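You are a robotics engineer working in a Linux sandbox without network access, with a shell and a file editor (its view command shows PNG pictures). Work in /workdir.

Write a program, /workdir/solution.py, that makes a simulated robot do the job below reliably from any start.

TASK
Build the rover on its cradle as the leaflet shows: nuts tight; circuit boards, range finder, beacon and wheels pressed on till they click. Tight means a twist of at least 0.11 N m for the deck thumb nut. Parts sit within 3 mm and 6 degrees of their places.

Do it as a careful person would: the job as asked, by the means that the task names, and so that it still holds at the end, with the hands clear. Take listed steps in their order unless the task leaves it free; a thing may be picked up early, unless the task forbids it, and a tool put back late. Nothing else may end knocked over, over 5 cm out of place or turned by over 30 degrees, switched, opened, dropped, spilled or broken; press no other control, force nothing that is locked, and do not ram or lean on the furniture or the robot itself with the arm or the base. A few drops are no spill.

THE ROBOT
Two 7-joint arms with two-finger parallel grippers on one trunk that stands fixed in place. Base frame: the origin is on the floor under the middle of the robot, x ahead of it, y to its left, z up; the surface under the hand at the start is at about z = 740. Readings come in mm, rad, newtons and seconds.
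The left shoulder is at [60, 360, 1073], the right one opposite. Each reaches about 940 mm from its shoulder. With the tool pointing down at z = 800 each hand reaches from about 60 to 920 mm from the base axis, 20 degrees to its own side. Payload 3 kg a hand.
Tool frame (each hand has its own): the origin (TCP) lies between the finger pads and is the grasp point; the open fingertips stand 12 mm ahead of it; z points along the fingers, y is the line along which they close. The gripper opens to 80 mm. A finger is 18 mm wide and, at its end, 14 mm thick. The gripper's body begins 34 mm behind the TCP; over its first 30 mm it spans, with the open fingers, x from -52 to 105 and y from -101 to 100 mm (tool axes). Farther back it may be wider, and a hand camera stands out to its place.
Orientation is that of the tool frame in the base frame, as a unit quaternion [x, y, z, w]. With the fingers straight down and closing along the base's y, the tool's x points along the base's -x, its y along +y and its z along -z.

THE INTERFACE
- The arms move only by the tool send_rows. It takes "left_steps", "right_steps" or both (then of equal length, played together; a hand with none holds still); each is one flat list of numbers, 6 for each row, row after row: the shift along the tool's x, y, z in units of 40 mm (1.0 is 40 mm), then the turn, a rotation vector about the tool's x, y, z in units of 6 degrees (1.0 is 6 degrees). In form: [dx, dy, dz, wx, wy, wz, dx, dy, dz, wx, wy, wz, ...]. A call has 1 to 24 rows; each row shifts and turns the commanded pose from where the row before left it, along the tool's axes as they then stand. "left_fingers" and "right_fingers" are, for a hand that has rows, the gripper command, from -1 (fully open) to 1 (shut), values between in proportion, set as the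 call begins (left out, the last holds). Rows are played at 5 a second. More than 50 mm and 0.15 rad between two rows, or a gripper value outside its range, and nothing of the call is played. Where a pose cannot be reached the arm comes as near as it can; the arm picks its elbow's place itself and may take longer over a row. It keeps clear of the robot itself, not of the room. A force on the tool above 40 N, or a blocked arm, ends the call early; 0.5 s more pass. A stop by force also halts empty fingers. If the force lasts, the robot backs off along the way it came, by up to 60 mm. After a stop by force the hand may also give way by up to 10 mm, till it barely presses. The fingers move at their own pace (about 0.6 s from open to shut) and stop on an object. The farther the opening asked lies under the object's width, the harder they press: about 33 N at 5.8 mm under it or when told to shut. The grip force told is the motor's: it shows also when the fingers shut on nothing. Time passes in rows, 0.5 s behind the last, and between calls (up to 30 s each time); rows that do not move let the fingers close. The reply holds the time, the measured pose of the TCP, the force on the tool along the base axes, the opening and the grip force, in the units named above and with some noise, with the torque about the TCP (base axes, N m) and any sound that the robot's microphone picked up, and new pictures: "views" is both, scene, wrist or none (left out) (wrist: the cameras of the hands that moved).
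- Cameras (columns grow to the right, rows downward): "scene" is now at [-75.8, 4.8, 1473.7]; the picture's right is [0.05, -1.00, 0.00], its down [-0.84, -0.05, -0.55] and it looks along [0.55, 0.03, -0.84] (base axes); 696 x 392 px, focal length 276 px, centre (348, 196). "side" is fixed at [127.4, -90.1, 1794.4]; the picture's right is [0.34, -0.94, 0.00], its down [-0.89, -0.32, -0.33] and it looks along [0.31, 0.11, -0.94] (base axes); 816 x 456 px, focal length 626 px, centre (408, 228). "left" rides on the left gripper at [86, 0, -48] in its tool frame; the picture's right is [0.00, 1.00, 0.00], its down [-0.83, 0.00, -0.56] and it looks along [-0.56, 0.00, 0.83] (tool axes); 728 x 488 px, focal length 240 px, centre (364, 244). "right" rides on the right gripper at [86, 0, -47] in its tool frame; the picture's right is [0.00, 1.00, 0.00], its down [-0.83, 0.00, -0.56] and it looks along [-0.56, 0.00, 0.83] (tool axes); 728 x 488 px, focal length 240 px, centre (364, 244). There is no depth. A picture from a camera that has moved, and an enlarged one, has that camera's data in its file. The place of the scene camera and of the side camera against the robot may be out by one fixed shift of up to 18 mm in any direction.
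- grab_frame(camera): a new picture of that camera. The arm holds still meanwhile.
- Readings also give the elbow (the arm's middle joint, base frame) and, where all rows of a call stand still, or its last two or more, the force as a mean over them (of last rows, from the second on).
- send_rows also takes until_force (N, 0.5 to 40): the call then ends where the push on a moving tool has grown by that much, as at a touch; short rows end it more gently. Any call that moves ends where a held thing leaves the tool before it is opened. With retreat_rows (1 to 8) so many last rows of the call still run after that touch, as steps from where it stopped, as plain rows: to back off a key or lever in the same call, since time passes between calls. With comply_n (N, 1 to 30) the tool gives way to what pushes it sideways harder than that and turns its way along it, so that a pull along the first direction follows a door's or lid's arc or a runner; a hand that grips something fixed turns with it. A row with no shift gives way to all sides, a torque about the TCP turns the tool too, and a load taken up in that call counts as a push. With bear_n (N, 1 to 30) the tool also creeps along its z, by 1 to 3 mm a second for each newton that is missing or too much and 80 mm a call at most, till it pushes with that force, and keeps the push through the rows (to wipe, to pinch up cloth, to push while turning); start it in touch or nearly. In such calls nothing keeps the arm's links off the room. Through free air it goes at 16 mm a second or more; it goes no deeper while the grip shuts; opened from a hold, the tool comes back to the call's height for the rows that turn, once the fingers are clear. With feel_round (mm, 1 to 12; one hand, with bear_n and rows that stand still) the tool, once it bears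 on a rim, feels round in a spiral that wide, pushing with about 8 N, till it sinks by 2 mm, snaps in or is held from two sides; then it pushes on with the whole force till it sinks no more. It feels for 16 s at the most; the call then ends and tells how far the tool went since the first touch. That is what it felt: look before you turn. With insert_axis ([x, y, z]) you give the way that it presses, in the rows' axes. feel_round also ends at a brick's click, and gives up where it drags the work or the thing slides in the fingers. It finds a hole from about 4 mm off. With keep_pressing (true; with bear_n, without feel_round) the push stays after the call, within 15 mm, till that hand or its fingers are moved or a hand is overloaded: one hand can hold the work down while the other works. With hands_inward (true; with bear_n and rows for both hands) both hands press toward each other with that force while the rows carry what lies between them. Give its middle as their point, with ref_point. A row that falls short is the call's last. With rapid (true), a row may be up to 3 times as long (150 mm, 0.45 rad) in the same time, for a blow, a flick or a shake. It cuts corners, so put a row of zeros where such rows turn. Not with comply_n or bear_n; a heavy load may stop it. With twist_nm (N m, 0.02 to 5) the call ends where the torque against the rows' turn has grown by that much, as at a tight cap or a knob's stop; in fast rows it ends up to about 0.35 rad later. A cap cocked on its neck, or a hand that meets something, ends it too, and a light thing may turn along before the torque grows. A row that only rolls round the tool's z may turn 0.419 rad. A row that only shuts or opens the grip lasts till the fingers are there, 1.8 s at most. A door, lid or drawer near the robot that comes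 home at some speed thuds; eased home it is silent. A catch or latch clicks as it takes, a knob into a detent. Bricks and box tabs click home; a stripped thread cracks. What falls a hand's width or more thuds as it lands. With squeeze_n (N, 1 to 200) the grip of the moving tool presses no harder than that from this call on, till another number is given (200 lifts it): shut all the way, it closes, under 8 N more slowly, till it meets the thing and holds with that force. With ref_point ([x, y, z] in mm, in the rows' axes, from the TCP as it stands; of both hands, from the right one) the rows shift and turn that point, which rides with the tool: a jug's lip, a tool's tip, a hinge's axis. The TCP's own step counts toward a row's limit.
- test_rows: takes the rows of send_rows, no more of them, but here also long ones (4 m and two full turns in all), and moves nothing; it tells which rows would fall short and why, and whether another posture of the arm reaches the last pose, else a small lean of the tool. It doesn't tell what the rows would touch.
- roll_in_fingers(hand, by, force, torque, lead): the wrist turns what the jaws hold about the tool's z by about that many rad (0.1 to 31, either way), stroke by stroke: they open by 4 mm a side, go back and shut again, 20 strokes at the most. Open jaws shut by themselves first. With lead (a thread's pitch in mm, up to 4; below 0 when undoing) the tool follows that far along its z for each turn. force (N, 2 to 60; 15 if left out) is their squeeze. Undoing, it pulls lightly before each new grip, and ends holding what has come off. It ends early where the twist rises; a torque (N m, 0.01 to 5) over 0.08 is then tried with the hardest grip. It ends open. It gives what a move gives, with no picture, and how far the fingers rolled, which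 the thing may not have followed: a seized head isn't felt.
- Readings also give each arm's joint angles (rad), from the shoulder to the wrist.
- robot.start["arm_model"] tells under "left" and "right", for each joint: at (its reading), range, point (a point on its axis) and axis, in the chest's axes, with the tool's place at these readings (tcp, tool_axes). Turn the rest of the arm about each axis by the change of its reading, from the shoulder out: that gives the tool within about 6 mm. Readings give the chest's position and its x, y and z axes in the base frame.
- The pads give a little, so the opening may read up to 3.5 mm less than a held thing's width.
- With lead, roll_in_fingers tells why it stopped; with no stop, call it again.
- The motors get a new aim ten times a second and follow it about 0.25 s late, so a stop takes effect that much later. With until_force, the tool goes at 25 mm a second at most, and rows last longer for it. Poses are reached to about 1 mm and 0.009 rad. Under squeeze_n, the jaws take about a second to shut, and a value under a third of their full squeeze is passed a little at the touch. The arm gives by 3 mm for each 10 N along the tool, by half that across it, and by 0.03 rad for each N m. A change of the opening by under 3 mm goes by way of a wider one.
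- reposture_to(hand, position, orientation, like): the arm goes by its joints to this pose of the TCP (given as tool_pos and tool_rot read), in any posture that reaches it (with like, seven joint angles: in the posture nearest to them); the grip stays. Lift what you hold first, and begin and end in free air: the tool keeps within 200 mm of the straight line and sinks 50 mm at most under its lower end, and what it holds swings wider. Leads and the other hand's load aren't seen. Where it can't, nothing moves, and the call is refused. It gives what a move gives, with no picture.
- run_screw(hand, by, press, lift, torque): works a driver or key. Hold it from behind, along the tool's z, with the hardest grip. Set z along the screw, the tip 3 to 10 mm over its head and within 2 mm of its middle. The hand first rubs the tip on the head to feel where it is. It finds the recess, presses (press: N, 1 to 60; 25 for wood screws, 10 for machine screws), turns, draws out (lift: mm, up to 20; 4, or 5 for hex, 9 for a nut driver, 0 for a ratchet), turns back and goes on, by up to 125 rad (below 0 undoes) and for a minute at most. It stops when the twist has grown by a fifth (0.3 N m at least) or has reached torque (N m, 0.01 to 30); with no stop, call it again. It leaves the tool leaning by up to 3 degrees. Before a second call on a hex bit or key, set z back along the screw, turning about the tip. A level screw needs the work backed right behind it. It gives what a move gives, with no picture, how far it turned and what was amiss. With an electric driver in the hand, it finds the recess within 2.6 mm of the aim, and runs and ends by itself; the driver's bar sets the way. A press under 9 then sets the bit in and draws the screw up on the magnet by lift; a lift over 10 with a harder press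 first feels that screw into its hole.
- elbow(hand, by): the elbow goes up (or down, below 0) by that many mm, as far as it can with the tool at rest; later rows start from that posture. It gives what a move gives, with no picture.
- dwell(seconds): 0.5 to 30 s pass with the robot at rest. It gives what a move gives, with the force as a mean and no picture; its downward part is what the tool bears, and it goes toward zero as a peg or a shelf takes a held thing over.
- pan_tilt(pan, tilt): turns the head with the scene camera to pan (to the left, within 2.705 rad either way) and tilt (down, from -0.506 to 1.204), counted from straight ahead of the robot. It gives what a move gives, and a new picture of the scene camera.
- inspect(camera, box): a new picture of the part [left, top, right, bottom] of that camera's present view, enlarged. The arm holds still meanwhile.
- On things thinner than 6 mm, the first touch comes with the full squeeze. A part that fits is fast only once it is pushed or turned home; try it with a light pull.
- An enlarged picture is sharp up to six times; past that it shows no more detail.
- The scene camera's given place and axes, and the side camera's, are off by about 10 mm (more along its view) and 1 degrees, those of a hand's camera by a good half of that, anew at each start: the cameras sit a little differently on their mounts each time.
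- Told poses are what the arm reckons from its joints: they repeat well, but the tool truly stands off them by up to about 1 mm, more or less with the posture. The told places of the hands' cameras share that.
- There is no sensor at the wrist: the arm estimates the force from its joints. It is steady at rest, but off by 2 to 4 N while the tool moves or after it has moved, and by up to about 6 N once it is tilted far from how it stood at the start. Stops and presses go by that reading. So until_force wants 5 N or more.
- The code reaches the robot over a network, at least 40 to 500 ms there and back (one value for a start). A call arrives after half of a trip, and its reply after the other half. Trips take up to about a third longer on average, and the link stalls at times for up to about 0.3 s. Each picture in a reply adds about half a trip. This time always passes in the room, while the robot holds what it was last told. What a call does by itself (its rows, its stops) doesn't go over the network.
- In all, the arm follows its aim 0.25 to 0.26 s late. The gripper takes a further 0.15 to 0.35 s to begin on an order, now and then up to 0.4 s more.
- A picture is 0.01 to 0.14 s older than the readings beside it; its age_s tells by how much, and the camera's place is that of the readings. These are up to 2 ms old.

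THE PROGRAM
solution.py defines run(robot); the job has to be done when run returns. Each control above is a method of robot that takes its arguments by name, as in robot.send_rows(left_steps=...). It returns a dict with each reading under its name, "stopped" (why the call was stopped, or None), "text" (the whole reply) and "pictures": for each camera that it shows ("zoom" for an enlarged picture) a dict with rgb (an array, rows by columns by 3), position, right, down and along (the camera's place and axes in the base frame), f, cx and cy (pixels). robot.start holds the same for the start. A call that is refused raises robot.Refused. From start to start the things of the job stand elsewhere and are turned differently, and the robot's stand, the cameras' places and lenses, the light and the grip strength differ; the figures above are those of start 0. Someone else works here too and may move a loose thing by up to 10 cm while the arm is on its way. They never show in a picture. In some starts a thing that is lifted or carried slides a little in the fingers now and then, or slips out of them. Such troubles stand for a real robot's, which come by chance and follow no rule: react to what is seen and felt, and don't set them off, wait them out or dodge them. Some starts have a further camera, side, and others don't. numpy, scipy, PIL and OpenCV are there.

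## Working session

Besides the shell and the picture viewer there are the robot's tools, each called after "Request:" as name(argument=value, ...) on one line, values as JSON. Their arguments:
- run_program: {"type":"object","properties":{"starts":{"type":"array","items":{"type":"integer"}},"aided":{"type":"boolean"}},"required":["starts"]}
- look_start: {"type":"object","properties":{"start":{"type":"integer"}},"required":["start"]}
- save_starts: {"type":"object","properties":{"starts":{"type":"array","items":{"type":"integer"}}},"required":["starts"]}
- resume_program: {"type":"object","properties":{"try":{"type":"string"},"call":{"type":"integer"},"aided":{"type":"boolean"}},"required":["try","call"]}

Start 0 reads:
clock: 0.0
left_tool_pos: [491.1, 228.1, 1099.3]
left_tool_rot: [-0.001, 1.0, 0.0, 0.0]
left_contact_force: [0.0, 0.0, 0.0]
left_wrist_torque: [0.0, 0.0, 0.0]
left_gripper_width: 80.0
left_grasp_force: 0.0
left_joint angles: [0.161, -0.316, 0.126, 2.334, 0.044, 1.122, 0.262]
left_elbow: [37.9, 352.9, 1398.9]
right_tool_pos: [588.1, -296.5, 1055.0]
right_tool_rot: [-0.001, 1.0, 0.0, 0.0]
right_contact_force: [0.0, 0.0, 0.0]
right_wrist_torque: [0.0, 0.0, 0.0]
right_gripper_width: 80.0
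right_grasp_force: 0.0
right_joint angles: [0.094, -0.031, 0.024, 2.149, 0.0, 1.025, 0.119]
right_elbow: [132.1, -351.2, 1391.0]
chest position: [0.0, -0.0, 1073.1]
chest axes: [[1.0, 0.0004, 0.0], [-0.0004, 1.0, 0.0], [0.0, 0.0, 1.0]]
head pan, tilt: [0.054, 0.991]
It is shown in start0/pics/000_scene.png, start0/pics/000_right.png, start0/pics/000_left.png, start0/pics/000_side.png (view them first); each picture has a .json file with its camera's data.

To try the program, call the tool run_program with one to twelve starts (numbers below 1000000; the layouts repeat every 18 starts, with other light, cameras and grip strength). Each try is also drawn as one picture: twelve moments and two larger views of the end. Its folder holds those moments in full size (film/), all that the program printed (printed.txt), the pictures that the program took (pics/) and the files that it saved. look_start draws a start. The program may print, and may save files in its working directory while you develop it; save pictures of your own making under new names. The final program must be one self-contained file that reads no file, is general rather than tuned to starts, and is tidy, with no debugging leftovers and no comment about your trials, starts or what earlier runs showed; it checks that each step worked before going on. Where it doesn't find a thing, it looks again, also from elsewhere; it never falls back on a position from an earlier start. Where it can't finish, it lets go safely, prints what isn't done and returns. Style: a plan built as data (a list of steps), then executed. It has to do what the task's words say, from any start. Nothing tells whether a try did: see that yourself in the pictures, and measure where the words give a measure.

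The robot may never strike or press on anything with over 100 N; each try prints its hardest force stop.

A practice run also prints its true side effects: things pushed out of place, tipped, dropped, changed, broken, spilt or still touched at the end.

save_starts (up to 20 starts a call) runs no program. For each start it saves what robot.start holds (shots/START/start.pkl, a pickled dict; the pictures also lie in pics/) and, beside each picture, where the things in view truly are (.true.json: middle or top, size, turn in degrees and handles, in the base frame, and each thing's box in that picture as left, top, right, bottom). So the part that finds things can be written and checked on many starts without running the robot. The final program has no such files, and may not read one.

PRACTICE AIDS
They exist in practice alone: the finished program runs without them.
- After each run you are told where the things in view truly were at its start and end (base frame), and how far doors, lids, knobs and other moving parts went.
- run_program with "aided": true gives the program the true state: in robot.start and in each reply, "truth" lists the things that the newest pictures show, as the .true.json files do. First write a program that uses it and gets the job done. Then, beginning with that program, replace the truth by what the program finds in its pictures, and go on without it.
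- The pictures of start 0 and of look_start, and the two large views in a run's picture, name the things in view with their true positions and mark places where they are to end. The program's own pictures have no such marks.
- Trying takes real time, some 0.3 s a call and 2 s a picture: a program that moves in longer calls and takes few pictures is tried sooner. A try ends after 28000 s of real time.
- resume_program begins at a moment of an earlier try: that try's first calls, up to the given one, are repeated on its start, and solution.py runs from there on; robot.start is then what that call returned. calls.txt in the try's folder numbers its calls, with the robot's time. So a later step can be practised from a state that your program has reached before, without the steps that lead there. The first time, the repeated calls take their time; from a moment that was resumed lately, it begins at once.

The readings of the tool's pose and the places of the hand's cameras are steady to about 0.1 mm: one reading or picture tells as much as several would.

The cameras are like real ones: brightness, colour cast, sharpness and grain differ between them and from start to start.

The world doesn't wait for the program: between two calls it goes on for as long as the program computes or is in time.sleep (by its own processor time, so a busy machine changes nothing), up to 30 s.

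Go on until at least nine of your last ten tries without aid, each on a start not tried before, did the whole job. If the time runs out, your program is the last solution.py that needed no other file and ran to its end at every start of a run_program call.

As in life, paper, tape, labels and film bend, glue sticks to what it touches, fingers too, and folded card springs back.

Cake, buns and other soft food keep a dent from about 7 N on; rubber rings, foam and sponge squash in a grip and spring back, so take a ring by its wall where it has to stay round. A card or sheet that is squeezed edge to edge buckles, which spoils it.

```bash
cd /workdir; ls -laR . | head -50; nproc; free -g; python3 -c "import sys, numpy, scipy, cv2, PIL; print(sys.version, numpy.__version__, scipy.__version__, cv2.__version__, PIL.__version__)"
```

```text
.:
total 16
drwxr-xr-x  4 agent agent 4096 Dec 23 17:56 .
drwxr-xr-x 22 root  root  4096 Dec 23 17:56 ..
drwxr-xr-x  2 agent agent 4096 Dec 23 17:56 pics
drwxr-xr-x  3 agent agent 4096 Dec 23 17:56 start0

./pics:
total 8
drwxr-xr-x 2 agent agent 4096 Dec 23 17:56 .
drwxr-xr-x 4 agent agent 4096 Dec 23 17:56 ..

./start0:
total 12
drwxr-xr-x 3 agent agent 4096 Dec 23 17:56 .
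drwxr-xr-x 4 agent agent 4096 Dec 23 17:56 ..
drwxr-xr-x 2 agent agent 4096 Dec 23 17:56 pics

./start0/pics:
total 1932
drwxr-xr-x 2 agent agent   4096 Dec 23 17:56 .
drwxr-xr-x 3 agent agent   4096 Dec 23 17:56 ..
-rw-r--r-- 1 agent agent    193 Jan  1  1970 000_left.json
-rw-r--r-- 1 agent agent 514421 Jan  1  1970 000_left.png
-rw-r--r-- 1 agent agent    193 Jan  1  1970 000_right.json
-rw-r--r-- 1 agent agent 445670 Jan  1  1970 000_right.png
-rw-r--r-- 1 agent agent    194 Jan  1  1970 000_scene.json
-rw-r--r-- 1 agent agent 340061 Jan  1  1970 000_scene.png
-rw-r--r-- 1 agent agent    196 Jan  1  1970 000_side.json
-rw-r--r-- 1 agent agent 644458 Jan  1  1970 000_side.png
2
               total        used        free      shared  buff/cache   available
Mem:               3           0           3           0           0           3
Swap:              0           0           0
3.13.15 (main, Aug  5 2026, 12:25:43) [GCC 15.3.0] 2.3.5 1.16.1 4.12.0 12.3.0
```

View /workdir/start0/pics/000_scene.png

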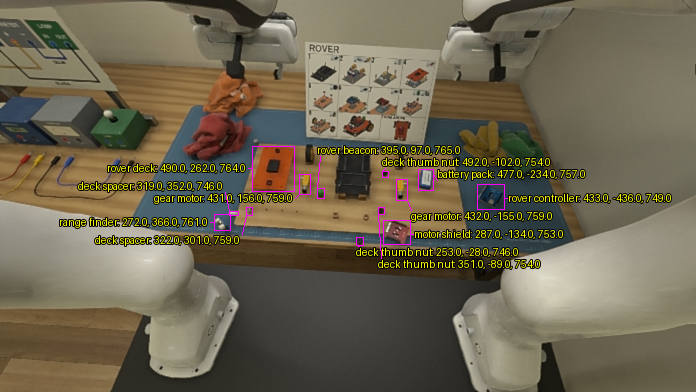

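View /workdir/start0/pics/000_side.png

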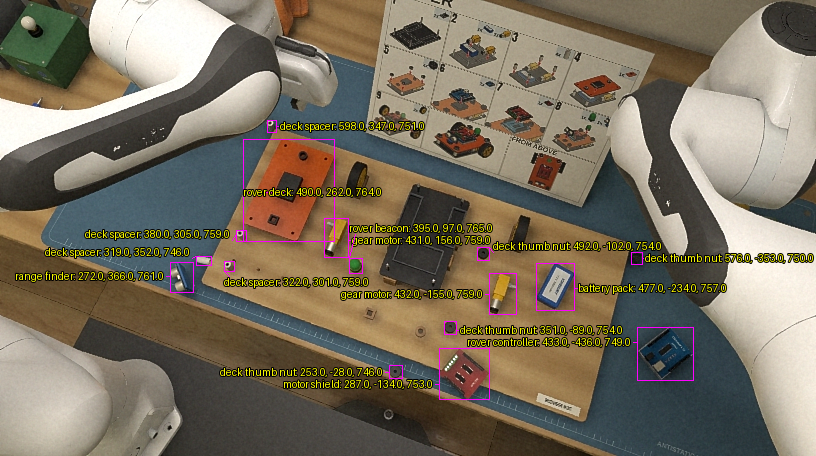

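View /workdir/start0/pics/000_left.png

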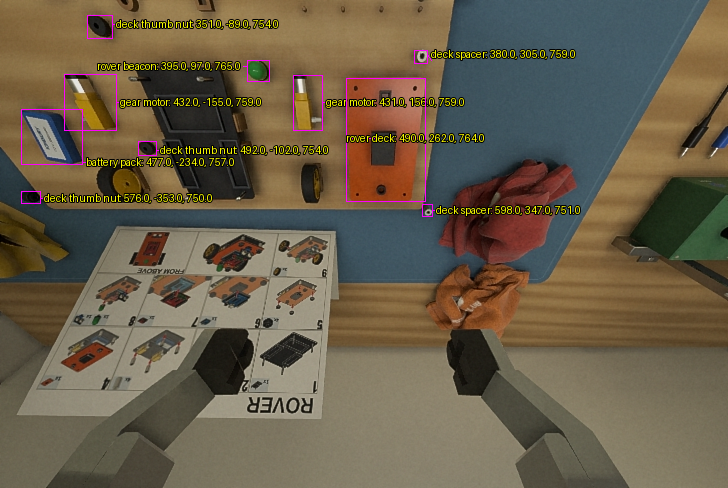

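View /workdir/start0/pics/000_right.png

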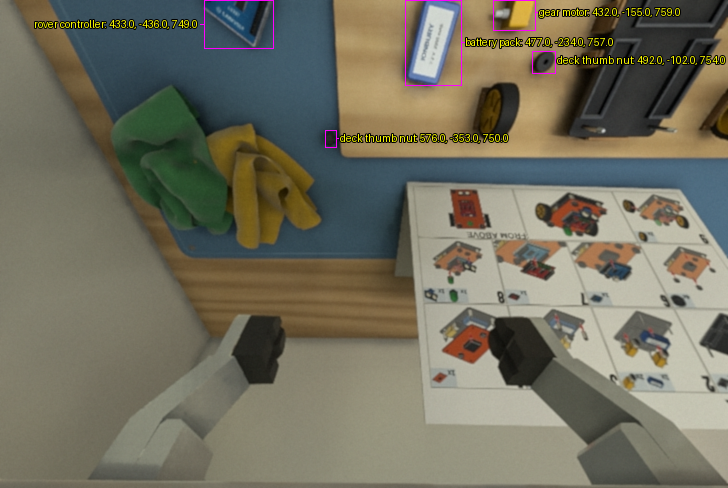

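Request:
save_starts(starts=[0,1,2,3,4,5,6,7,8,9,10,11,12,13,14,15,16,17])

```text
shots/0: start.pkl, pics/000_scene.true.json, pics/000_right.true.json, pics/000_left.true.json, pics/000_side.true.json
shots/1: start.pkl, pics/000_scene.true.json, pics/000_right.true.json, pics/000_left.true.json, pics/000_side.true.json
shots/2: start.pkl, pics/000_scene.true.json, pics/000_right.true.json, pics/000_left.true.json, pics/000_side.true.json
shots/3: start.pkl, pics/000_scene.true.json, pics/000_right.true.json, pics/000_left.true.json, pics/000_side.true.json
shots/4: start.pkl, pics/000_scene.true.json, pics/000_right.true.json, pics/000_left.true.json, pics/000_side.true.json
shots/5: start.pkl, pics/000_scene.true.json, pics/000_right.true.json, pics/000_left.true.json, pics/000_side.true.json
shots/6: start.pkl, pics/000_scene.true.json, pics/000_right.true.json, pics/000_left.true.json, pics/000_side.true.json
shots/7: start.pkl, pics/000_scene.true.json, pics/000_right.true.json, pics/000_left.true.json, pics/000_side.true.json
shots/8: start.pkl, pics/000_scene.true.json, pics/000_right.true.json, pics/000_left.true.json, pics/000_side.true.json
shots/9: start.pkl, pics/000_scene.true.json, pics/000_right.true.json, pics/000_left.true.json, pics/000_side.true.json
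shots/10: start.pkl, pics/000_scene.true.json, pics/000_right.true.json, pics/000_left.true.json, pics/000_side.true.json
shots/11: start.pkl, pics/000_scene.true.json, pics/000_right.true.json, pics/000_left.true.json, pics/000_side.true.json
shots/12: start.pkl, pics/000_scene.true.json, pics/000_right.true.json, pics/000_left.true.json, pics/000_side.true.json
shots/13: start.pkl, pics/000_scene.true.json, pics/000_right.true.json, pics/000_left.true.json, pics/000_side.true.json
shots/14: start.pkl, pics/000_scene.true.json, pics/000_right.true.json, pics/000_left.true.json, pics/000_side.true.json
shots/15: start.pkl, pics/000_scene.true.json, pics/000_right.true.json, pics/000_left.true.json, pics/000_side.true.json
shots/16: start.pkl, pics/000_scene.true.json, pics/000_right.true.json, pics/000_left.true.json, pics/000_side.true.json
shots/17: start.pkl, pics/000_scene.true.json, pics/000_right.true.json, pics/000_left.true.json, pics/000_side.true.json
```

```bash
cd /workdir; cat start0/pics/*.json; ls -R shots | head -40; pip list 2>/dev/null; which gcc g++ cc clang
```

```text
{"position": [406.3, 227.8, 1147.0], "right": [-0.0028, 1.0, 0.0002], "down": [0.8274, 0.0022, 0.5617], "along": [0.5617, 0.0017, -0.8274], "f": 240.5, "cx": 364.0, "cy": 244.0, "age_s": 0.111}{"position": [501.9, -296.4, 1101.5], "right": [-0.0023, 1.0, 0.0003], "down": [0.827, 0.0017, 0.5622], "along": [0.5622, 0.0016, -0.8271], "f": 240.5, "cx": 364.0, "cy": 244.0, "age_s": 0.118}{"position": [-75.8, 4.8, 1473.7], "right": [0.0545, -0.9985, 0.0], "down": [-0.8352, -0.0456, -0.5481], "along": [0.5472, 0.0299, -0.8364], "f": 275.9, "cx": 348.0, "cy": 196.0, "age_s": 0.132}{"position": [127.4, -90.1, 1794.4], "right": [0.3365, -0.9417, 0.0], "down": [-0.8877, -0.3172, -0.3339], "along":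 [0.3144, 0.1123, -0.9426], "f": 626.4, "cx": 408.0, "cy": 228.0, "age_s": 0.126}shots:
0
1
10
11
12
13
14
15
16
17
2
3
4
5
6
7
8
9

shots/0:
pics
start.pkl

shots/0/pics:
000_left.json
000_left.png
000_left.true.json
000_right.json
000_right.png
000_right.true.json
000_scene.json
000_scene.png
000_scene.true.json
000_side.json
000_side.png
000_side.true.json

shots/1:
picswhich: no gcc in (/usr/local/sbin:/usr/local/bin:/usr/sbin:/usr/bin:/sbin:/bin)
which: no g++ in (/usr/local/sbin:/usr/local/bin:/usr/sbin:/usr/bin:/sbin:/bin)
which: no cc in (/usr/local/sbin:/usr/local/bin:/usr/sbin:/usr/bin:/sbin:/bin)
which: no clang in (/usr/local/sbin:/usr/local/bin:/usr/sbin:/usr/bin:/sbin:/bin)
```

```bash
cd /workdir; cat shots/0/pics/000_side.true.json; echo; python3 -c "
import pickle
s=pickle.load(open('shots/0/start.pkl','rb'))
for k,v in s.items():
    if k=='pictures':
        for c,p in v.items(): print(c,{a:(b if a!='rgb' else b.shape) for a,b in p.items()})
    else: print(k,v)
"
```

```text
{"time_s": 0.0, "things": [{"name": "gear motor", "centre": [431.0, 156.0, 759.0], "size": [22.0, 65.0, 33.0], "yaw": 87.0, "tilt": 90, "foot_top_z": [748.0, 770.0], "box": [324, 218, 348, 257]}, {"name": "gear motor", "centre": [432.0, -155.0, 759.0], "size": [22.0, 65.0, 33.0], "yaw": 93.0, "tilt": 90, "foot_top_z": [748.0, 770.0], "box": [489, 273, 516, 314]}, {"name": "battery pack", "centre": [477.0, -234.0, 757.0], "size": [70.0, 38.0, 19.0], "yaw": 169.0, "tilt": 0, "foot_top_z": [748.0, 767.0], "box": [536, 263, 574, 310]}, {"name": "deck spacer", "centre": [319.0, 352.0, 746.0], "size": [11.0, 11.0, 22.0], "yaw": -175.0, "tilt": 90, "foot_top_z": [740.0, 751.0], "box": [196, 256, 211, 265]}, {"name": "deck spacer", "centre": [380.0, 305.0, 759.0], "size": [11.0, 11.0, 22.0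], "yaw": -37.0, "tilt": 0, "foot_top_z": [748.0, 770.0], "box": [236, 230, 246, 241]}, {"name": "deck spacer", "centre": [322.0, 301.0, 759.0], "size": [11.0, 11.0, 22.0], "yaw": -17.0, "tilt": 0, "foot_top_z": [748.0, 770.0], "box": [224, 261, 234, 271]}, {"name": "deck spacer", "centre": [598.0, 347.0, 751.0], "size": [11.0, 11.0, 22.0], "yaw": -179.0, "tilt": 0, "foot_top_z": [740.0, 762.0], "box": [267, 120, 276, 132]}, {"name": "rover deck", "centre": [490.0, 262.0, 764.0], "size": [106.0, 176.0, 14.0], "yaw": -90.0, "tilt": 0, "foot_top_z": [757.0, 771.0], "box": [243, 139, 334, 241]}, {"name": "deck thumb nut", "centre": [492.0, -102.0, 754.0], "size": [19.0, 19.0, 12.0], "yaw": 12.0, "tilt": 0, "foot_top_z": [748.0, 760.0], "box": [477, 247, 489, 260]}, {"name": "deck thumb nut", "centre": [253.0, -28.0, 746.0], "size": [19.0, 19.0, 12.0], "yaw": -141.0, "tilt": 0, "foot_top_z": [740.0, 752.0], "box": [389, 365, 402, 378]}, {"name": "deck thumb nut", "centre": [576.0, -353.0, 750.0], "size": [19.0, 19.0, 12.0], "yaw": -9.0, "tilt": 90, "foot_top_z": [736.0, 763.0], "box": [631, 252, 642, 264]}, {"name": "deck thumb nut", "centre": [351.0, -89.0, 754.0], "size": [19.0, 19.0, 12.0], "yaw": -149.0, "tilt": 0, "foot_top_z": [748.0, 760.0], "box": [444, 321, 456, 334]}, {"name": "rover controller", "centre": [433.0, -436.0, 749.0], "size": [56.0, 70.0, 18.0], "yaw": 55.0, "tilt": 0, "foot_top_z": [740.0, 758.0], "box": [637, 327, 693, 380]}, {"name": "motor shield", "centre": [287.0, -134.0, 753.0], "size": [54.0, 62.0, 18.0], "yaw": 159.0, "tilt": 9, "foot_top_z": [739.0, 767.0], "box": [439, 348, 489, 399]}, {"name": "range finder", "centre": [272.0, 366.0, 761.0], "size": [48.0, 19.0, 41.0], "yaw": -135.0, "tilt": 0, "foot_top_z": [740.0, 781.0], "box": [170, 262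, 193, 292]}, {"name": "rover beacon", "centre": [395.0, 97.0, 765.0], "size": [22.0, 22.0, 35.0], "yaw": -116.0, "tilt": 0, "foot_top_z": [748.0, 783.0], "box": [349, 258, 362, 273]}]}
stopped None
text clock: 0.0
left_tool_pos: [491.1, 228.1, 1099.3]
left_tool_rot: [-0.001, 1.0, 0.0, 0.0]
left_contact_force: [0.0, 0.0, 0.0]
left_wrist_torque: [0.0, 0.0, 0.0]
left_gripper_width: 80.0
left_grasp_force: 0.0
left_joint angles: [0.161, -0.316, 0.126, 2.334, 0.044, 1.122, 0.262]
left_elbow: [37.9, 352.9, 1398.9]
right_tool_pos: [588.1, -296.5, 1055.0]
right_tool_rot: [-0.001, 1.0, 0.0, 0.0]
right_contact_force: [0.0, 0.0, 0.0]
right_wrist_torque: [0.0, 0.0, 0.0]
right_gripper_width: 80.0
right_grasp_force: 0.0
right_joint angles: [0.094, -0.031, 0.024, 2.149, 0.0, 1.025, 0.119]
right_elbow: [132.1, -351.2, 1391.0]
chest position: [0.0, -0.0, 1073.1]
chest axes: [[1.0, 0.0004, 0.0], [-0.0004, 1.0, 0.0], [0.0, 0.0, 1.0]]
head pan, tilt: [0.054, 0.991]
clock 0.0
left_tool_pos [491.1, 228.1, 1099.3]
left_tool_rot [-0.001, 1.0, 0.0, 0.0]
left_contact_force [0.0, 0.0, 0.0]
left_wrist_torque [0.0, 0.0, 0.0]
left_gripper_width 80.0
left_grasp_force 0.0
left_joint angles [0.161, -0.316, 0.126, 2.334, 0.044, 1.122, 0.262]
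left_elbow [37.9, 352.9, 1398.9]
right_tool_pos [588.1, -296.5, 1055.0]
right_tool_rot [-0.001, 1.0, 0.0, 0.0]
right_contact_force [0.0, 0.0, 0.0]
right_wrist_torque [0.0, 0.0, 0.0]
right_gripper_width 80.0
right_grasp_force 0.0
right_joint angles [0.094, -0.031, 0.024, 2.149, 0.0, 1.025, 0.119]
right_elbow [132.1, -351.2, 1391.0]
chest position [0.0, -0.0, 1073.1]
chest axes [[1.0, 0.0004, 0.0], [-0.0004, 1.0, 0.0], [0.0, 0.0, 1.0]]
head pan, tilt [0.054, 0.991]
scene {'position': array([ -75.8,    4.8, 1473.7]), 'right': array([ 0.0545, -0.9985,  0.    ]), 'down': array([-0.8352, -0.0456, -0.5481]), 'along': array([ 0.5472,  0.0299, -0.8364]), 'f': 275.9, 'cx': 348.0, 'cy': 196.0, 'age_s': 0.132, 'rgb': (392, 696, 3)}
right {'position': array([ 501.9, -296.4, 1101.5]), 'right': array([-2.3e-03,  1.0e+00,  3.0e-04]), 'down': array([0.827 , 0.0017, 0.5622]), 'along': array([ 0.5622,  0.0016, -0.8271]), 'f': 240.5, 'cx': 364.0, 'cy': 244.0, 'age_s': 0.118, 'rgb': (488, 728, 3)}
left {'position': array([ 406.3,  227.8, 1147. ]), 'right': array([-2.8e-03,  1.0e+00,  2.0e-04]), 'down': array([0.8274, 0.0022, 0.5617]), 'along': array([ 0.5617,  0.0017, -0.8274]), 'f': 240.5, 'cx': 364.0, 'cy': 244.0, 'age_s': 0.111, 'rgb': (488, 728, 3)}
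side {'position': array([ 127.4,  -90.1, 1794.4]), 'right': array([ 0.3365, -0.9417,  0.    ]), 'down': array([-0.8877, -0.3172, -0.3339]), 'along': array([ 0.3144,  0.1123, -0.9426]), 'f': 626.4, 'cx': 408.0, 'cy': 228.0, 'age_s': 0.126, 'rgb': (456, 816, 3)}
arm_model {'left': {'at': [0.16127, -0.31538, 0.12531, 2.33333, 0.04346, 1.12207, 0.26267], 'range': [[-2.86234, 2.86234], [-1.72788, 1.72788], [-2.86234, 2.86234], [0.10472, 3.03687], [-2.86234, 2.86234], [-0.57596, 3.12414], [-3.64774, 2.07694]], 'point': [[60.0, 360.0, 0.0], [60.0, 360.0, 0.0], [-36.7, 375.7, 300.4], [38.4, 353.1, 325.8], [406.2, 250.8, 233.3], [406.2, 250.8, 233.3], [491.1, 228.1, 126.2]], 'axis': [[0.0, 0.0, -1.0], [0.1605, 0.987, 0.0], [0.3061, -0.0498, -0.9507], [0.2766, 0.9602, 0.0388], [-0.8701, 0.2331, 0.4343], [0.2586, 0.966, -0.0003], [0.0006, 0.0002, 1.0]], 'slides': [False, False, False, False, False, False, False], 'tcp': [491.1, 228.1, 26.2], 'tool_axes': [[-1.0, -0.001, 0.0006], [-0.001, 1.0, -0.0002], [-0.0006, -0.0002, -1.0]]}, 'right': {'at': [0.09407, -0.03072, 0.02513, 2.1485, 0.0007, 1.02364, 0.11833], 'range': [[-2.86234, 2.86234], [-1.72788, 1.72788], [-2.86234, 2.86234], [0.10472, 3.03687], [-2.86234, 2.86234], [-0.57596, 3.12414], [-3.64774, 2.07694]], 'point': [[60.0, -360.0, 0.0], [60.0, -360.0, 0.0], [50.3, -360.9, 315.9], [132.2, -351.1, 318.4], [500.5, -307.1, 189.1], [500.5, -307.1, 189.1], [587.9, -296.6, 82.1]], 'axis': [[0.0, 0.0, 1.0], [-0.094, 0.9956, 0.0], [-0.0306, -0.0029, 0.9995], [-0.119, 0.9929, -0.0008], [0.8481, 0.1012, -0.5201], [-0.1186, 0.9929, -0.0002], [0.0001, -0.0002, -1.0]], 'slides': [False, False, False, False, False, False, False], 'tcp': [587.9, -296.7, -17.9], 'tool_axes': [[-1.0, -0.0006, -0.0001], [-0.0006, 1.0, -0.0002], [0.0001, -0.0002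, -1.0]]}}
```

```bash
cd /workdir; mkdir -p v; cat > mont.py <<'EOF'
import sys, cv2, numpy as np
def mont(files, out, cols=2, scale=1.0, labels=None):
    ims=[cv2.imread(f) if isinstance(f,str) else f for f in files]
    ims=[cv2.resize(i,None,fx=scale,fy=scale,interpolation=cv2.INTER_CUBIC if scale>1 else cv2.INTER_AREA) if scale!=1 else i.copy() for i in ims]
    h=max(i.shape[0] for i in ims); w=max(i.shape[1] for i in ims)
    rows=(len(ims)+cols-1)//cols
    M=np.zeros((rows*h,cols*w,3),np.uint8)
    for k,i in enumerate(ims):
        lab = labels[k] if labels else (files[k][-34:] if isinstance(files[k],str) else str(k))
        cv2.putText(i,lab,(4,14),cv2.FONT_HERSHEY_SIMPLEX,0.45,(0,255,255),1,cv2.LINE_AA)
        r,c=divmod(k,cols); M[r*h:r*h+i.shape[0],c*w:c*w+i.shape[1]]=i
    cv2.imwrite(out,M)
if __name__=='__main__':
    mont(sys.argv[4:],sys.argv[1],int(sys.argv[2]),float(sys.argv[3]))
EOF
python3 mont.py v/a.png 2 1 shots/{0,1,2,3,4,5}/pics/000_side.png; python3 mont.py v/b.png 2 1 shots/{6,7,8,9,10,11}/pics/000_side.png;python3 mont.py v/c.png 2 1 shots/{12,13,14,15,16,17}/pics/000_side.png
python3 - <<'EOF'
import json,glob
for s in range(18):
    T={}
    for c in ['side','scene','left','right']:
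        for t in json.load(open(f'/workdir/shots/{s}/pics/000_{c}.true.json'))['things']:
            T[(t['name'],tuple(t['centre']))]=t
    print('---',s,len(T))
    print('; '.join(f"{t['name'].split()[-1]} {[int(x) for x in t['centre']]} y{int(t['yaw'])} t{t['tilt']}" for k,t in sorted(T.items())))
EOF
```

```text
--- 0 16
pack [477, -234, 757] y169 t0; spacer [319, 352, 746] y-175 t90; spacer [322, 301, 759] y-17 t0; spacer [380, 305, 759] y-37 t0; spacer [598, 347, 751] y-179 t0; nut [253, -28, 746] y-141 t0; nut [351, -89, 754] y-149 t0; nut [492, -102, 754] y12 t0; nut [576, -353, 750] y-9 t90; motor [431, 156, 759] y87 t90; motor [432, -155, 759] y93 t90; shield [287, -134, 753] y159 t9; finder [272, 366, 761] y-135 t0; beacon [395, 97, 765] y-116 t0; controller [433, -436, 749] y55 t0; deck [490, 262, 764] y-90 t0
--- 1 16
pack [677, -257, 757] y5 t0; spacer [463, -101, 751] y118 t0; spacer [488, 329, 751] y58 t0; spacer [544, 101, 759] y86 t0; spacer [812, 8, 751] y-31 t0; nut [482, -210, 754] y129 t0; nut [483, -285, 754] y-24 t0; nut [633, -428, 746] y-167 t0; nut [747, -260, 754] y-85 t0; motor [631, 106, 759] y88 t90; motor [632, -205, 759] y92 t90; shield [533, -95, 759] y179 t0; finder [586, 43, 769] y95 t0; beacon [553, 210, 765] y86 t0; controller [552, -465, 749] y-81 t0; deck [690, 212, 764] y-90 t0
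--- 2 16
pack [757, -468, 756] y146 t10; spacer [400, -2, 751] y-156 t0; spacer [407, -180, 751] y-4 t0; spacer [552, -260, 759] y-118 t0; spacer [684, 236, 751] y-134 t0; nut [403, -97, 746] y-98 t0; nut [432, -426, 754] y-174 t0; nut [535, -398, 754] y115 t0; nut [589, -401, 754] y166 t0; motor [581, 6, 759] y78 t90; motor [582, -305, 759] y102 t90; shield [649, -505, 753] y79 t9; finder [505, 87, 757] y-146 t90; beacon [432, -244, 765] y0 t0; controller [488, -561, 749] y-139 t0; deck [640, 112, 764] y-90 t0
--- 3 16
pack [717, -383, 749] y11 t0; spacer [458, 175, 751] y81 t0; spacer [482, -9, 759] y50 t0; spacer [497, 297, 759] y10 t0; spacer [602, 352, 746] y2 t90; nut [462, -242, 746] y-20 t0; nut [623, -385, 746] y156 t0; nut [626, -200, 754] y-59 t0; nut [835, -287, 746] y-155 t0; motor [632, -156, 759] y97 t90; motor [632, 156, 759] y84 t90; shield [474, -298, 755] y-84 t19; finder [531, -69, 769] y163 t0; beacon [499, -168, 765] y28 t0; controller [743, -222, 757] y-21 t0; deck [752, 305, 763] y103 t9
--- 4 16
pack [592, -455, 757] y-19 t0; spacer [312, -12, 751] y93 t0; spacer [319, -209, 751] y112 t0; spacer [356, 7, 759] y-85 t0; spacer [483, -44, 759] y-62 t0; nut [407, -257, 754] y39 t0; nut [451, -578, 746] y168 t0; nut [550, -230, 754] y-21 t0; nut [609, -243, 754] y-158 t0; motor [481, 6, 759] y83 t90; motor [482, -305, 759] y96 t90; shield [457, -508, 753] y160 t8; finder [402, -56, 769] y-175 t0; beacon [347, 46, 765] y98 t0; controller [340, -396, 757] y-22 t0; deck [615, 146, 761] y96 t9
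--- 5 16
pack [720, -442, 754] y84 t11; spacer [373, 129, 751] y-26 t0; spacer [417, -16, 759] y-30 t0; spacer [517, 127, 759] y-98 t0; spacer [542, 232, 751] y127 t0; nut [394, -437, 754] y-172 t0; nut [411, -257, 754] y-18 t0; nut [511, -424, 754] y155 t0; nut [570, -511, 746] y-38 t0; motor [531, 6, 759] y77 t90; motor [532, -305, 759] y103 t90; shield [575, -381, 757] y4 t0; finder [450, 243, 761] y14 t0; beacon [657, -339, 765] y-41 t0; controller [545, -607, 749] y25 t0; deck [628, 146, 764] y-91 t0
--- 6 16
pack [714, -372, 754] y88 t15; spacer [346, 103, 751] y-83 t0; spacer [349, 177, 751] y-27 t0; spacer [569, -166, 759] y60 t0; spacer [599, 349, 751] y77 t0; nut [462, -261, 754] y-80 t0; nut [515, 40, 754] y-28 t0; nut [542, -262, 754] y83 t0; nut [640, -312, 754] y114 t0; motor [531, -206, 759] y98 t90; motor [531, 106, 759] y83 t90; shield [443, -453, 749] y-156 t0; finder [387, 68, 769] y68 t0; beacon [428, 138, 765] y-20 t0; controller [604, -469, 749] y-134 t0; deck [590, 212, 764] y-90 t0
--- 7 16
pack [665, -271, 757] y-166 t0; spacer [417, 4, 746] y89 t90; spacer [476, 384, 751] y169 t0; spacer [568, 223, 759] y136 t0; spacer [767, -12, 751] y-134 t0; nut [408, -246, 746] y30 t0; nut [506, 15, 754] y94 t0; nut [517, -365, 746] y-2 t0; nut [544, -79, 754] y140 t0; motor [581, 156, 759] y78 t90; motor [582, -155, 759] y101 t90; shield [651, -391, 749] y154 t0; finder [575, -252, 769] y150 t0; beacon [447, -93, 765] y6 t0; controller [812, -307, 749] y-172 t0; deck [693, 292, 764] y81 t0
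--- 8 16
pack [600, -290, 757] y74 t0; spacer [369, -21, 746] y90 t90; spacer [369, 5, 751] y97 t0; spacer [443, 303, 751] y156 t0; spacer [691, 129, 759] y-49 t0; nut [369, -165, 746] y-163 t0; nut [388, -243, 754] y-88 t0; nut [407, -290, 754] y-80 t0; nut [498, 41, 754] y119 t0; motor [531, 106, 759] y82 t90; motor [532, -205, 759] y97 t90; shield [502, -347, 757] y21 t0; finder [575, -148, 769] y-124 t0; beacon [393, 194, 765] y123 t0; controller [600, -436, 749] y-163 t0; deck [607, 230, 764] y75 t0
--- 9 16
pack [619, -285, 757] y127 t0; spacer [421, 74, 759] y-105 t0; spacer [578, 323, 751] y-10 t0; spacer [621, 65, 759] y-162 t0; spacer [692, 87, 759] y-97 t0; nut [428, -164, 754] y91 t0; nut [447, -87, 754] y-49 t0; nut [495, -360, 754] y-158 t0; nut [750, -297, 746] y-116 t0; motor [531, 106, 759] y86 t90; motor [532, -205, 759] y94 t90; shield [387, -280, 757] y-59 t0; finder [572, 46, 769] y-95 t0; beacon [471, 92, 765] y96 t0; controller [425, -421, 754] y28 t6; deck [590, 212, 764] y-90 t0
--- 10 16
pack [781, -315, 754] y-51 t7; spacer [515, 93, 759] y90 t0; spacer [682, 109, 759] y160 t0; spacer [742, 66, 759] y-107 t0; spacer [764, 187, 746] y-92 t90; nut [483, 120, 754] y45 t0; nut [571, 86, 754] y-19 t0; nut [613, 110, 754] y-165 t0; nut [640, -274, 754] y-102 t0; motor [581, 156, 759] y81 t90; motor [582, -155, 759] y99 t90; shield [506, -384, 749] y101 t0; finder [437, -115, 769] y-1 t0; beacon [529, -112, 765] y-21 t0; controller [640, -382, 753] y-146 t7; deck [636, 274, 764] y83 t0
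--- 11 16
pack [554, -221, 757] y44 t0; spacer [265, -7, 751] y96 t0; spacer [299, -98, 759] y100 t0; spacer [364, 191, 759] y-87 t0; spacer [557, 188, 759] y100 t0; nut [251, -268, 746] y-76 t0; nut [311, -129, 754] y-70 t0; nut [404, -78, 754] y13 t0; nut [605, -358, 746] y-178 t0; motor [431, 156, 759] y77 t90; motor [432, -155, 759] y103 t90; shield [472, -444, 749] y131 t0; finder [595, 37, 769] y-89 t0; beacon [321, 124, 765] y10 t0; controller [447, -252, 757] y85 t0; deck [490, 262, 764] y-90 t0
--- 12 16
pack [622, -265, 757] y-131 t0; spacer [303, 205, 751] y-122 t0; spacer [405, -2, 759] y85 t0; spacer [413, 90, 759] y161 t0; spacer [640, 127, 759] y-28 t0; nut [329, -456, 746] y167 t0; nut [425, -403, 750] y6 t90; nut [433, -480, 746] y-171 t0; nut [611, 36, 754] y60 t0; motor [482, -206, 759] y103 t90; motor [482, 106, 759] y76 t90; shield [636, -375, 756] y28 t15; finder [313, -40, 761] y-124 t0; beacon [423, -261, 765] y37 t0; controller [372, -163, 757] y-68 t0; deck [540, 212, 764] y-90 t0
--- 13 16
pack [656, -286, 757] y22 t11; spacer [342, 156, 759] y123 t0; spacer [398, 131, 759] y151 t0; spacer [424, 297, 759] y123 t0; spacer [447, 367, 751] y-67 t0; nut [321, 103, 748] y160 t26; nut [332, -196, 754] y-171 t0; nut [347, -266, 754] y-90 t0; nut [547, 86, 754] y157 t0; motor [481, 156, 759] y73 t90; motor [482, -155, 759] y106 t90; shield [490, -348, 755] y-23 t14; finder [481, -263, 769] y134 t0; beacon [467, 240, 765] y-167 t0; controller [398, -432, 749] y18 t0; deck [611, 299, 761] y-87 t9
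--- 14 16
pack [723, -374, 757] y-80 t0; spacer [464, -49, 751] y123 t0; spacer [544, 220, 751] y177 t0; spacer [548, 38, 759] y39 t0; spacer [572, -44, 759] y-74 t0; nut [460, -135, 746] y-86 t0; nut [586, -262, 754] y162 t0; nut [634, -244, 754] y126 t0; nut [811, -404, 750] y83 t90; motor [631, 6, 759] y83 t90; motor [632, -305, 759] y97 t90; shield [563, -375, 757] y-26 t0; finder [487, 116, 769] y-98 t0; beacon [757, -54, 765] y-121 t0; controller [566, -576, 749] y-114 t0; deck [690, 112, 764] y-90 t0
--- 15 16
pack [497, -388, 749] y-171 t0; spacer [389, 327, 759] y47 t0; spacer [474, 259, 759] y134 t0; spacer [646, 77, 759] y-180 t0; spacer [689, 107, 759] y161 t0; nut [442, -100, 754] y114 t0; nut [553, -79, 754] y11 t0; nut [610, -102, 754] y104 t0; nut [611, -194, 754] y95 t0; motor [531, 156, 759] y91 t90; motor [532, -155, 759] y90 t90; shield [569, -261, 757] y-131 t0; finder [358, -12, 749] y-124 t90; beacon [499, -206, 765] y52 t0; controller [386, -226, 757] y10 t0; deck [590, 262, 764] y-90 t0
--- 16 16
pack [559, -278, 757] y143 t0; spacer [349, 205, 751] y-130 t0; spacer [386, -101, 759] y-72 t0; spacer [550, 66, 759] y-58 t0; spacer [713, 32, 746] y-103 t90; nut [372, 1, 748] y-153 t23; nut [390, -181, 754] y-67 t0; nut [457, -32, 754] y-70 t0; nut [642, -403, 750] y-113 t90; motor [531, 106, 759] y90 t90; motor [532, -205, 759] y91 t90; shield [466, -503, 749] y-112 t0; finder [636, -142, 769] y81 t0; beacon [450, 57, 765] y0 t0; controller [412, -251, 757] y141 t0; deck [590, 212, 764] y-90 t0
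--- 17 16
pack [611, -383, 757] y8 t0; spacer [404, -174, 751] y93 t0; spacer [417, 163, 751] y-23 t0; spacer [474, 13, 759] y92 t0; spacer [555, -59, 759] y138 t0; nut [488, -519, 746] y-57 t0; nut [502, -439, 754] y-2 t0; nut [605, -246, 754] y131 t0; nut [679, -244, 754] y101 t0; motor [582, -306, 759] y93 t90; motor [582, 6, 759] y87 t90; shield [424, -273, 753] y178 t9; finder [464, 188, 769] y64 t0; beacon [652, -42, 765] y130 t0; controller [646, -541, 749] y0 t0; deck [640, 112, 764] y-90 t0
```

View /workdir/v/a.png

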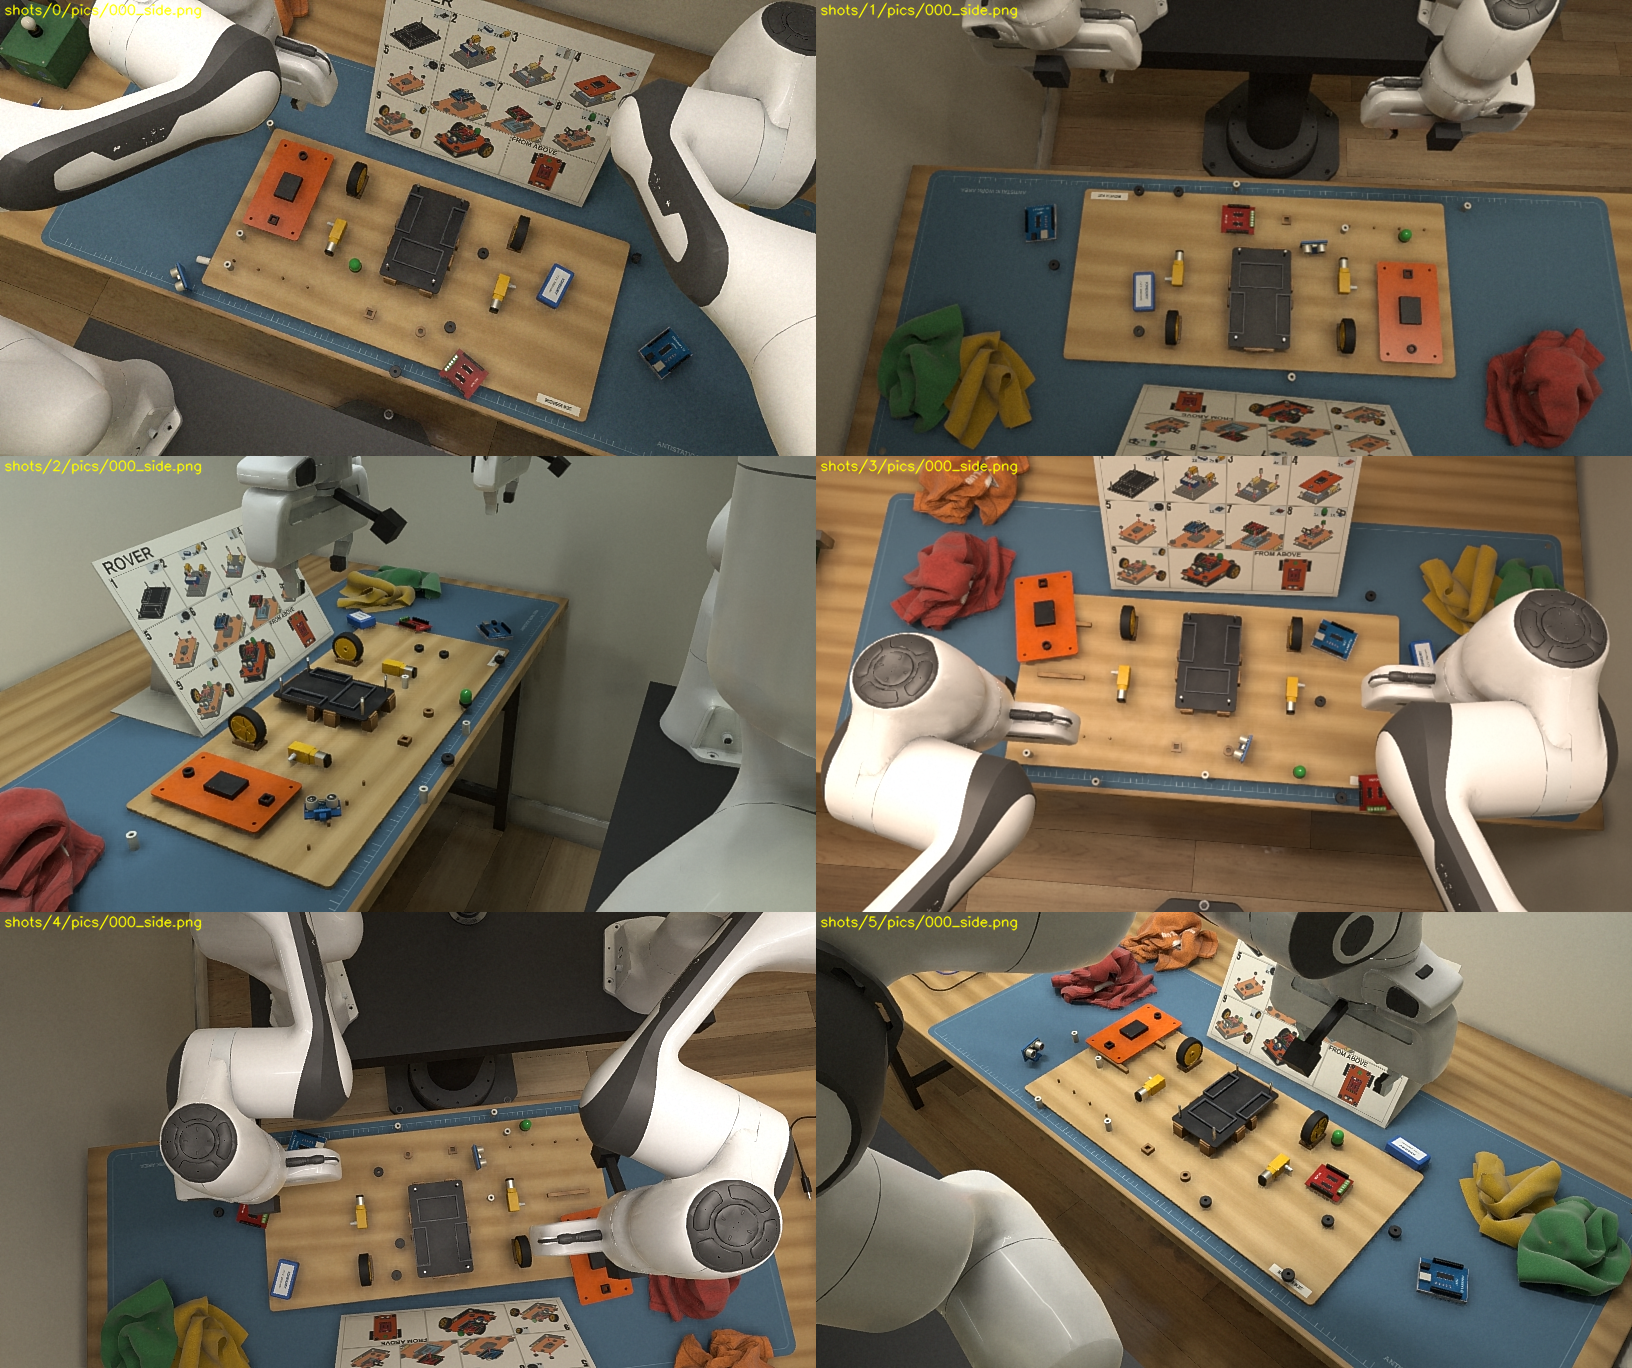

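```bash
cd /workdir; cat > solution.py <<'EOF'
import numpy as np, time, os, sys
from scipy.spatial.transform import Rotation as Rot
def run(robot):
    print(os.getcwd(), [a for a in dir(robot) if not a.startswith('_')])
    import inspect
    for a in dir(robot):
        if not a.startswith('_') and callable(getattr(robot,a)):
            try: print(a, inspect.signature(getattr(robot,a)))
            except Exception as e: print(a, e)
    print(robot.start.get('truth'))
    t=time.time()
    r=robot.inspect(camera='scene', box=[300,35,445,145])
    print(r['text']); print(time.time()-t)
    print({k:(v if k!='rgb' else v.shape) for k,v in r['pictures']['zoom'].items()})
    r=robot.inspect(camera='side', box=[370,0,520,110])
    r=robot.inspect(camera='side', box=[500,20,660,130])
    r=robot.inspect(camera='side', box=[360,80,500,180])
    r=robot.inspect(camera='side', box=[480,100,640,210])
    r=robot.inspect(camera='side', box=[360,170,490,310])
    r=robot.inspect(camera='side', box=[230,130,380,280])
    r=robot.inspect(camera='left', box=[130,60,270,210])
    print(r['text']); print(time.time()-t)
    print({k:(v if k!='rgb' else v.shape) for k,v in r['pictures']['zoom'].items()})
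    r=robot.inspect(camera='left', box=[20,220,340,420])
    print({k:(v if k!='rgb' else v.shape) for k,v in r['pictures']['zoom'].items()})
    print(r.keys())
    print(r.get('truth'))
EOF
```

```text
(no output)
```

Request:
run_program(starts=[0], aided=true)

```text
start 0: the program ran to its end; ended at 2 s after 9 calls; force stops 0; side effects: none; picture: runs/002_start0/film.png
truly, at the start (base frame, mm): gear motor middle [431.0, 156.0, 759.0], turned 87.0 degrees; gear motor middle [432.0, -155.0, 759.0], turned 93.0 degrees; battery pack middle [477.0, -234.0, 757.0], turned 169.0 degrees; deck spacer middle [319.0, 352.0, 746.0], turned -175.0 degrees; deck spacer middle [380.0, 305.0, 759.0], turned -37.0 degrees; deck spacer middle [322.0, 301.0, 759.0], turned -17.0 degrees; deck spacer middle [598.0, 347.0, 751.0], turned -179.0 degrees; rover deck middle [490.0, 262.0, 764.0], turned -90.0 degrees; deck thumb nut middle [492.0, -102.0, 754.0], turned 12.0 degrees; deck thumb nut middle [253.0, -28.0, 746.0], turned -141.0 degrees; deck thumb nut middle [576.0, -353.0, 750.0], turned -9.0 degrees; deck thumb nut middle [351.0, -89.0, 754.0], turned -149.0 degrees; rover controller middle [433.0, -436.0, 749.0], turned 55.0 degrees; motor shield middle [287.0, -134.0, 753.0], turned 159.0 degrees; range finder middle [272.0, 366.0, 761.0], turned -135.0 degrees; rover beacon middle [395.0, 97.0, 765.0], turned -116.0 degrees
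truly, at the end (base frame, mm): gear motor middle [431.0, 156.0, 759.0], turned 87.0 degrees; gear motor middle [432.0, -155.0, 759.0], turned 93.0 degrees; battery pack middle [477.0, -234.0, 757.0], turned 169.0 degrees; deck spacer middle [319.0, 352.0, 746.0], turned -175.0 degrees; deck spacer middle [380.0, 305.0, 759.0], turned -37.0 degrees; deck spacer middle [322.0, 301.0, 759.0], turned -17.0 degrees; deck spacer middle [598.0, 347.0, 751.0], turned -179.0 degrees; rover deck middle [490.0, 262.0, 764.0], turned -90.0 degrees; deck thumb nut middle [492.0, -102.0, 754.0], turned 12.0 degrees; deck thumb nut middle [253.0, -28.0, 746.0], turned -141.0 degrees; deck thumb nut middle [576.0, -353.0, 750.0], turned -9.0 degrees; deck thumb nut middle [351.0, -89.0, 754.0], turned -149.0 degrees; rover controller middle [433.0, -436.0, 749.0], turned 55.0 degrees; motor shield middle [287.0, -134.0, 753.0], turned 159.0 degrees; range finder middle [272.0, 366.0, 761.0], turned -135.0 degrees; rover beacon middle [395.0, 97.0, 765.0], turned -116.0 degrees
 array([ 0.5617,  0.0017, -0.8273]), 'f': 547.0, 'cx': 782.6, 'cy': 71.1, 'age_s': 0.102, 'rgb': (488, 728, 3)}
dict_keys(['stopped', 'text', '2.27 times; it has an f, cx and cy of its own', 'truth', 'pictures'])
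[{'name': 'gear motor', 'centre': [431.0, 156.0, 759.0], 'size': [22.0, 65.0, 33.0], 'yaw': 87.0, 'tilt': 90, 'foot_top_z': [748.0, 770.0]}, {'name': 'gear motor', 'centre': [432.0, -155.0, 759.0], 'size': [22.0, 65.0, 33.0], 'yaw': 93.0, 'tilt': 90, 'foot_top_z': [748.0, 770.0]}, {'name': 'battery pack', 'centre': [477.0, -234.0, 757.0], 'size': [70.0, 38.0, 19.0], 'yaw': 169.0, 'tilt': 0, 'foot_top_z': [748.0, 767.0]}, {'name': 'deck spacer', 'centre': [319.0, 352.0, 746.0], 'size': [11.0, 11.0, 22.0], 'yaw': -175.0, 'tilt': 90, 'foot_top_z': [740.0, 751.0]}, {'name': 'deck spacer', 'centre': [380.0, 305.0, 759.0], 'size': [11.0, 11.0, 22.0], 'yaw': -37.0, 'tilt': 0, 'foot_top_z': [748.0, 770.0]}, {'name': 'deck spacer', 'centre': [322.0, 301.0, 759.0], 'size': [11.0, 11.0, 22.0], 'yaw': -17.0, 'tilt': 0, 'foot_top_z': [748.0, 770.0]}, {'name': 'deck spacer', 'centre': [598.0, 347.0, 751.0], 'size': [11.0, 11.0, 22.0], 'yaw': -179.0, 'tilt': 0, 'foot_top_z': [740.0, 762.0]}, {'name': 'rover deck', 'centre': [490.0, 262.0, 764.0], 'size': [106.0, 176.0, 14.0], 'yaw': -90.0, 'tilt': 0, 'foot_top_z': [757.0, 771.0]}, {'name': 'deck thumb nut', 'centre': [492.0, -102.0, 754.0], 'size': [19.0, 19.0, 12.0], 'yaw': 12.0, 'tilt': 0, 'foot_top_z': [748.0, 760.0]}, {'name': 'deck thumb nut', 'centre': [253.0, -28.0, 746.0], 'size': [19.0, 19.0, 12.0], 'yaw': -141.0, 'tilt': 0, 'foot_top_z': [740.0, 752.0]}, {'name': 'deck thumb nut', 'centre': [576.0, -353.0, 750.0], 'size': [19.0, 19.0, 12.0], 'yaw': -9.0, 'tilt': 90, 'foot_top_z': [736.0, 763.0]}, {'name': 'deck thumb nut', 'centre': [351.0, -89.0, 754.0], 'size': [19.0, 19.0, 12.0], 'yaw': -149.0, 'tilt': 0, 'foot_top_z': [748.0, 760.0]}, {'name': 'rover controller', 'centre': [433.0, -436.0, 749.0], 'size': [56.0, 70.0, 18.0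], 'yaw': 55.0, 'tilt': 0, 'foot_top_z': [740.0, 758.0]}, {'name': 'motor shield', 'centre': [287.0, -134.0, 753.0], 'size': [54.0, 62.0, 18.0], 'yaw': 159.0, 'tilt': 9, 'foot_top_z': [739.0, 767.0]}, {'name': 'range finder', 'centre': [272.0, 366.0, 761.0], 'size': [48.0, 19.0, 41.0], 'yaw': -135.0, 'tilt': 0, 'foot_top_z': [740.0, 781.0]}, {'name': 'rover beacon', 'centre': [395.0, 97.0, 765.0], 'size': [22.0, 22.0, 35.0], 'yaw': -116.0, 'tilt': 0, 'foot_top_z': [748.0, 783.0]}]
```

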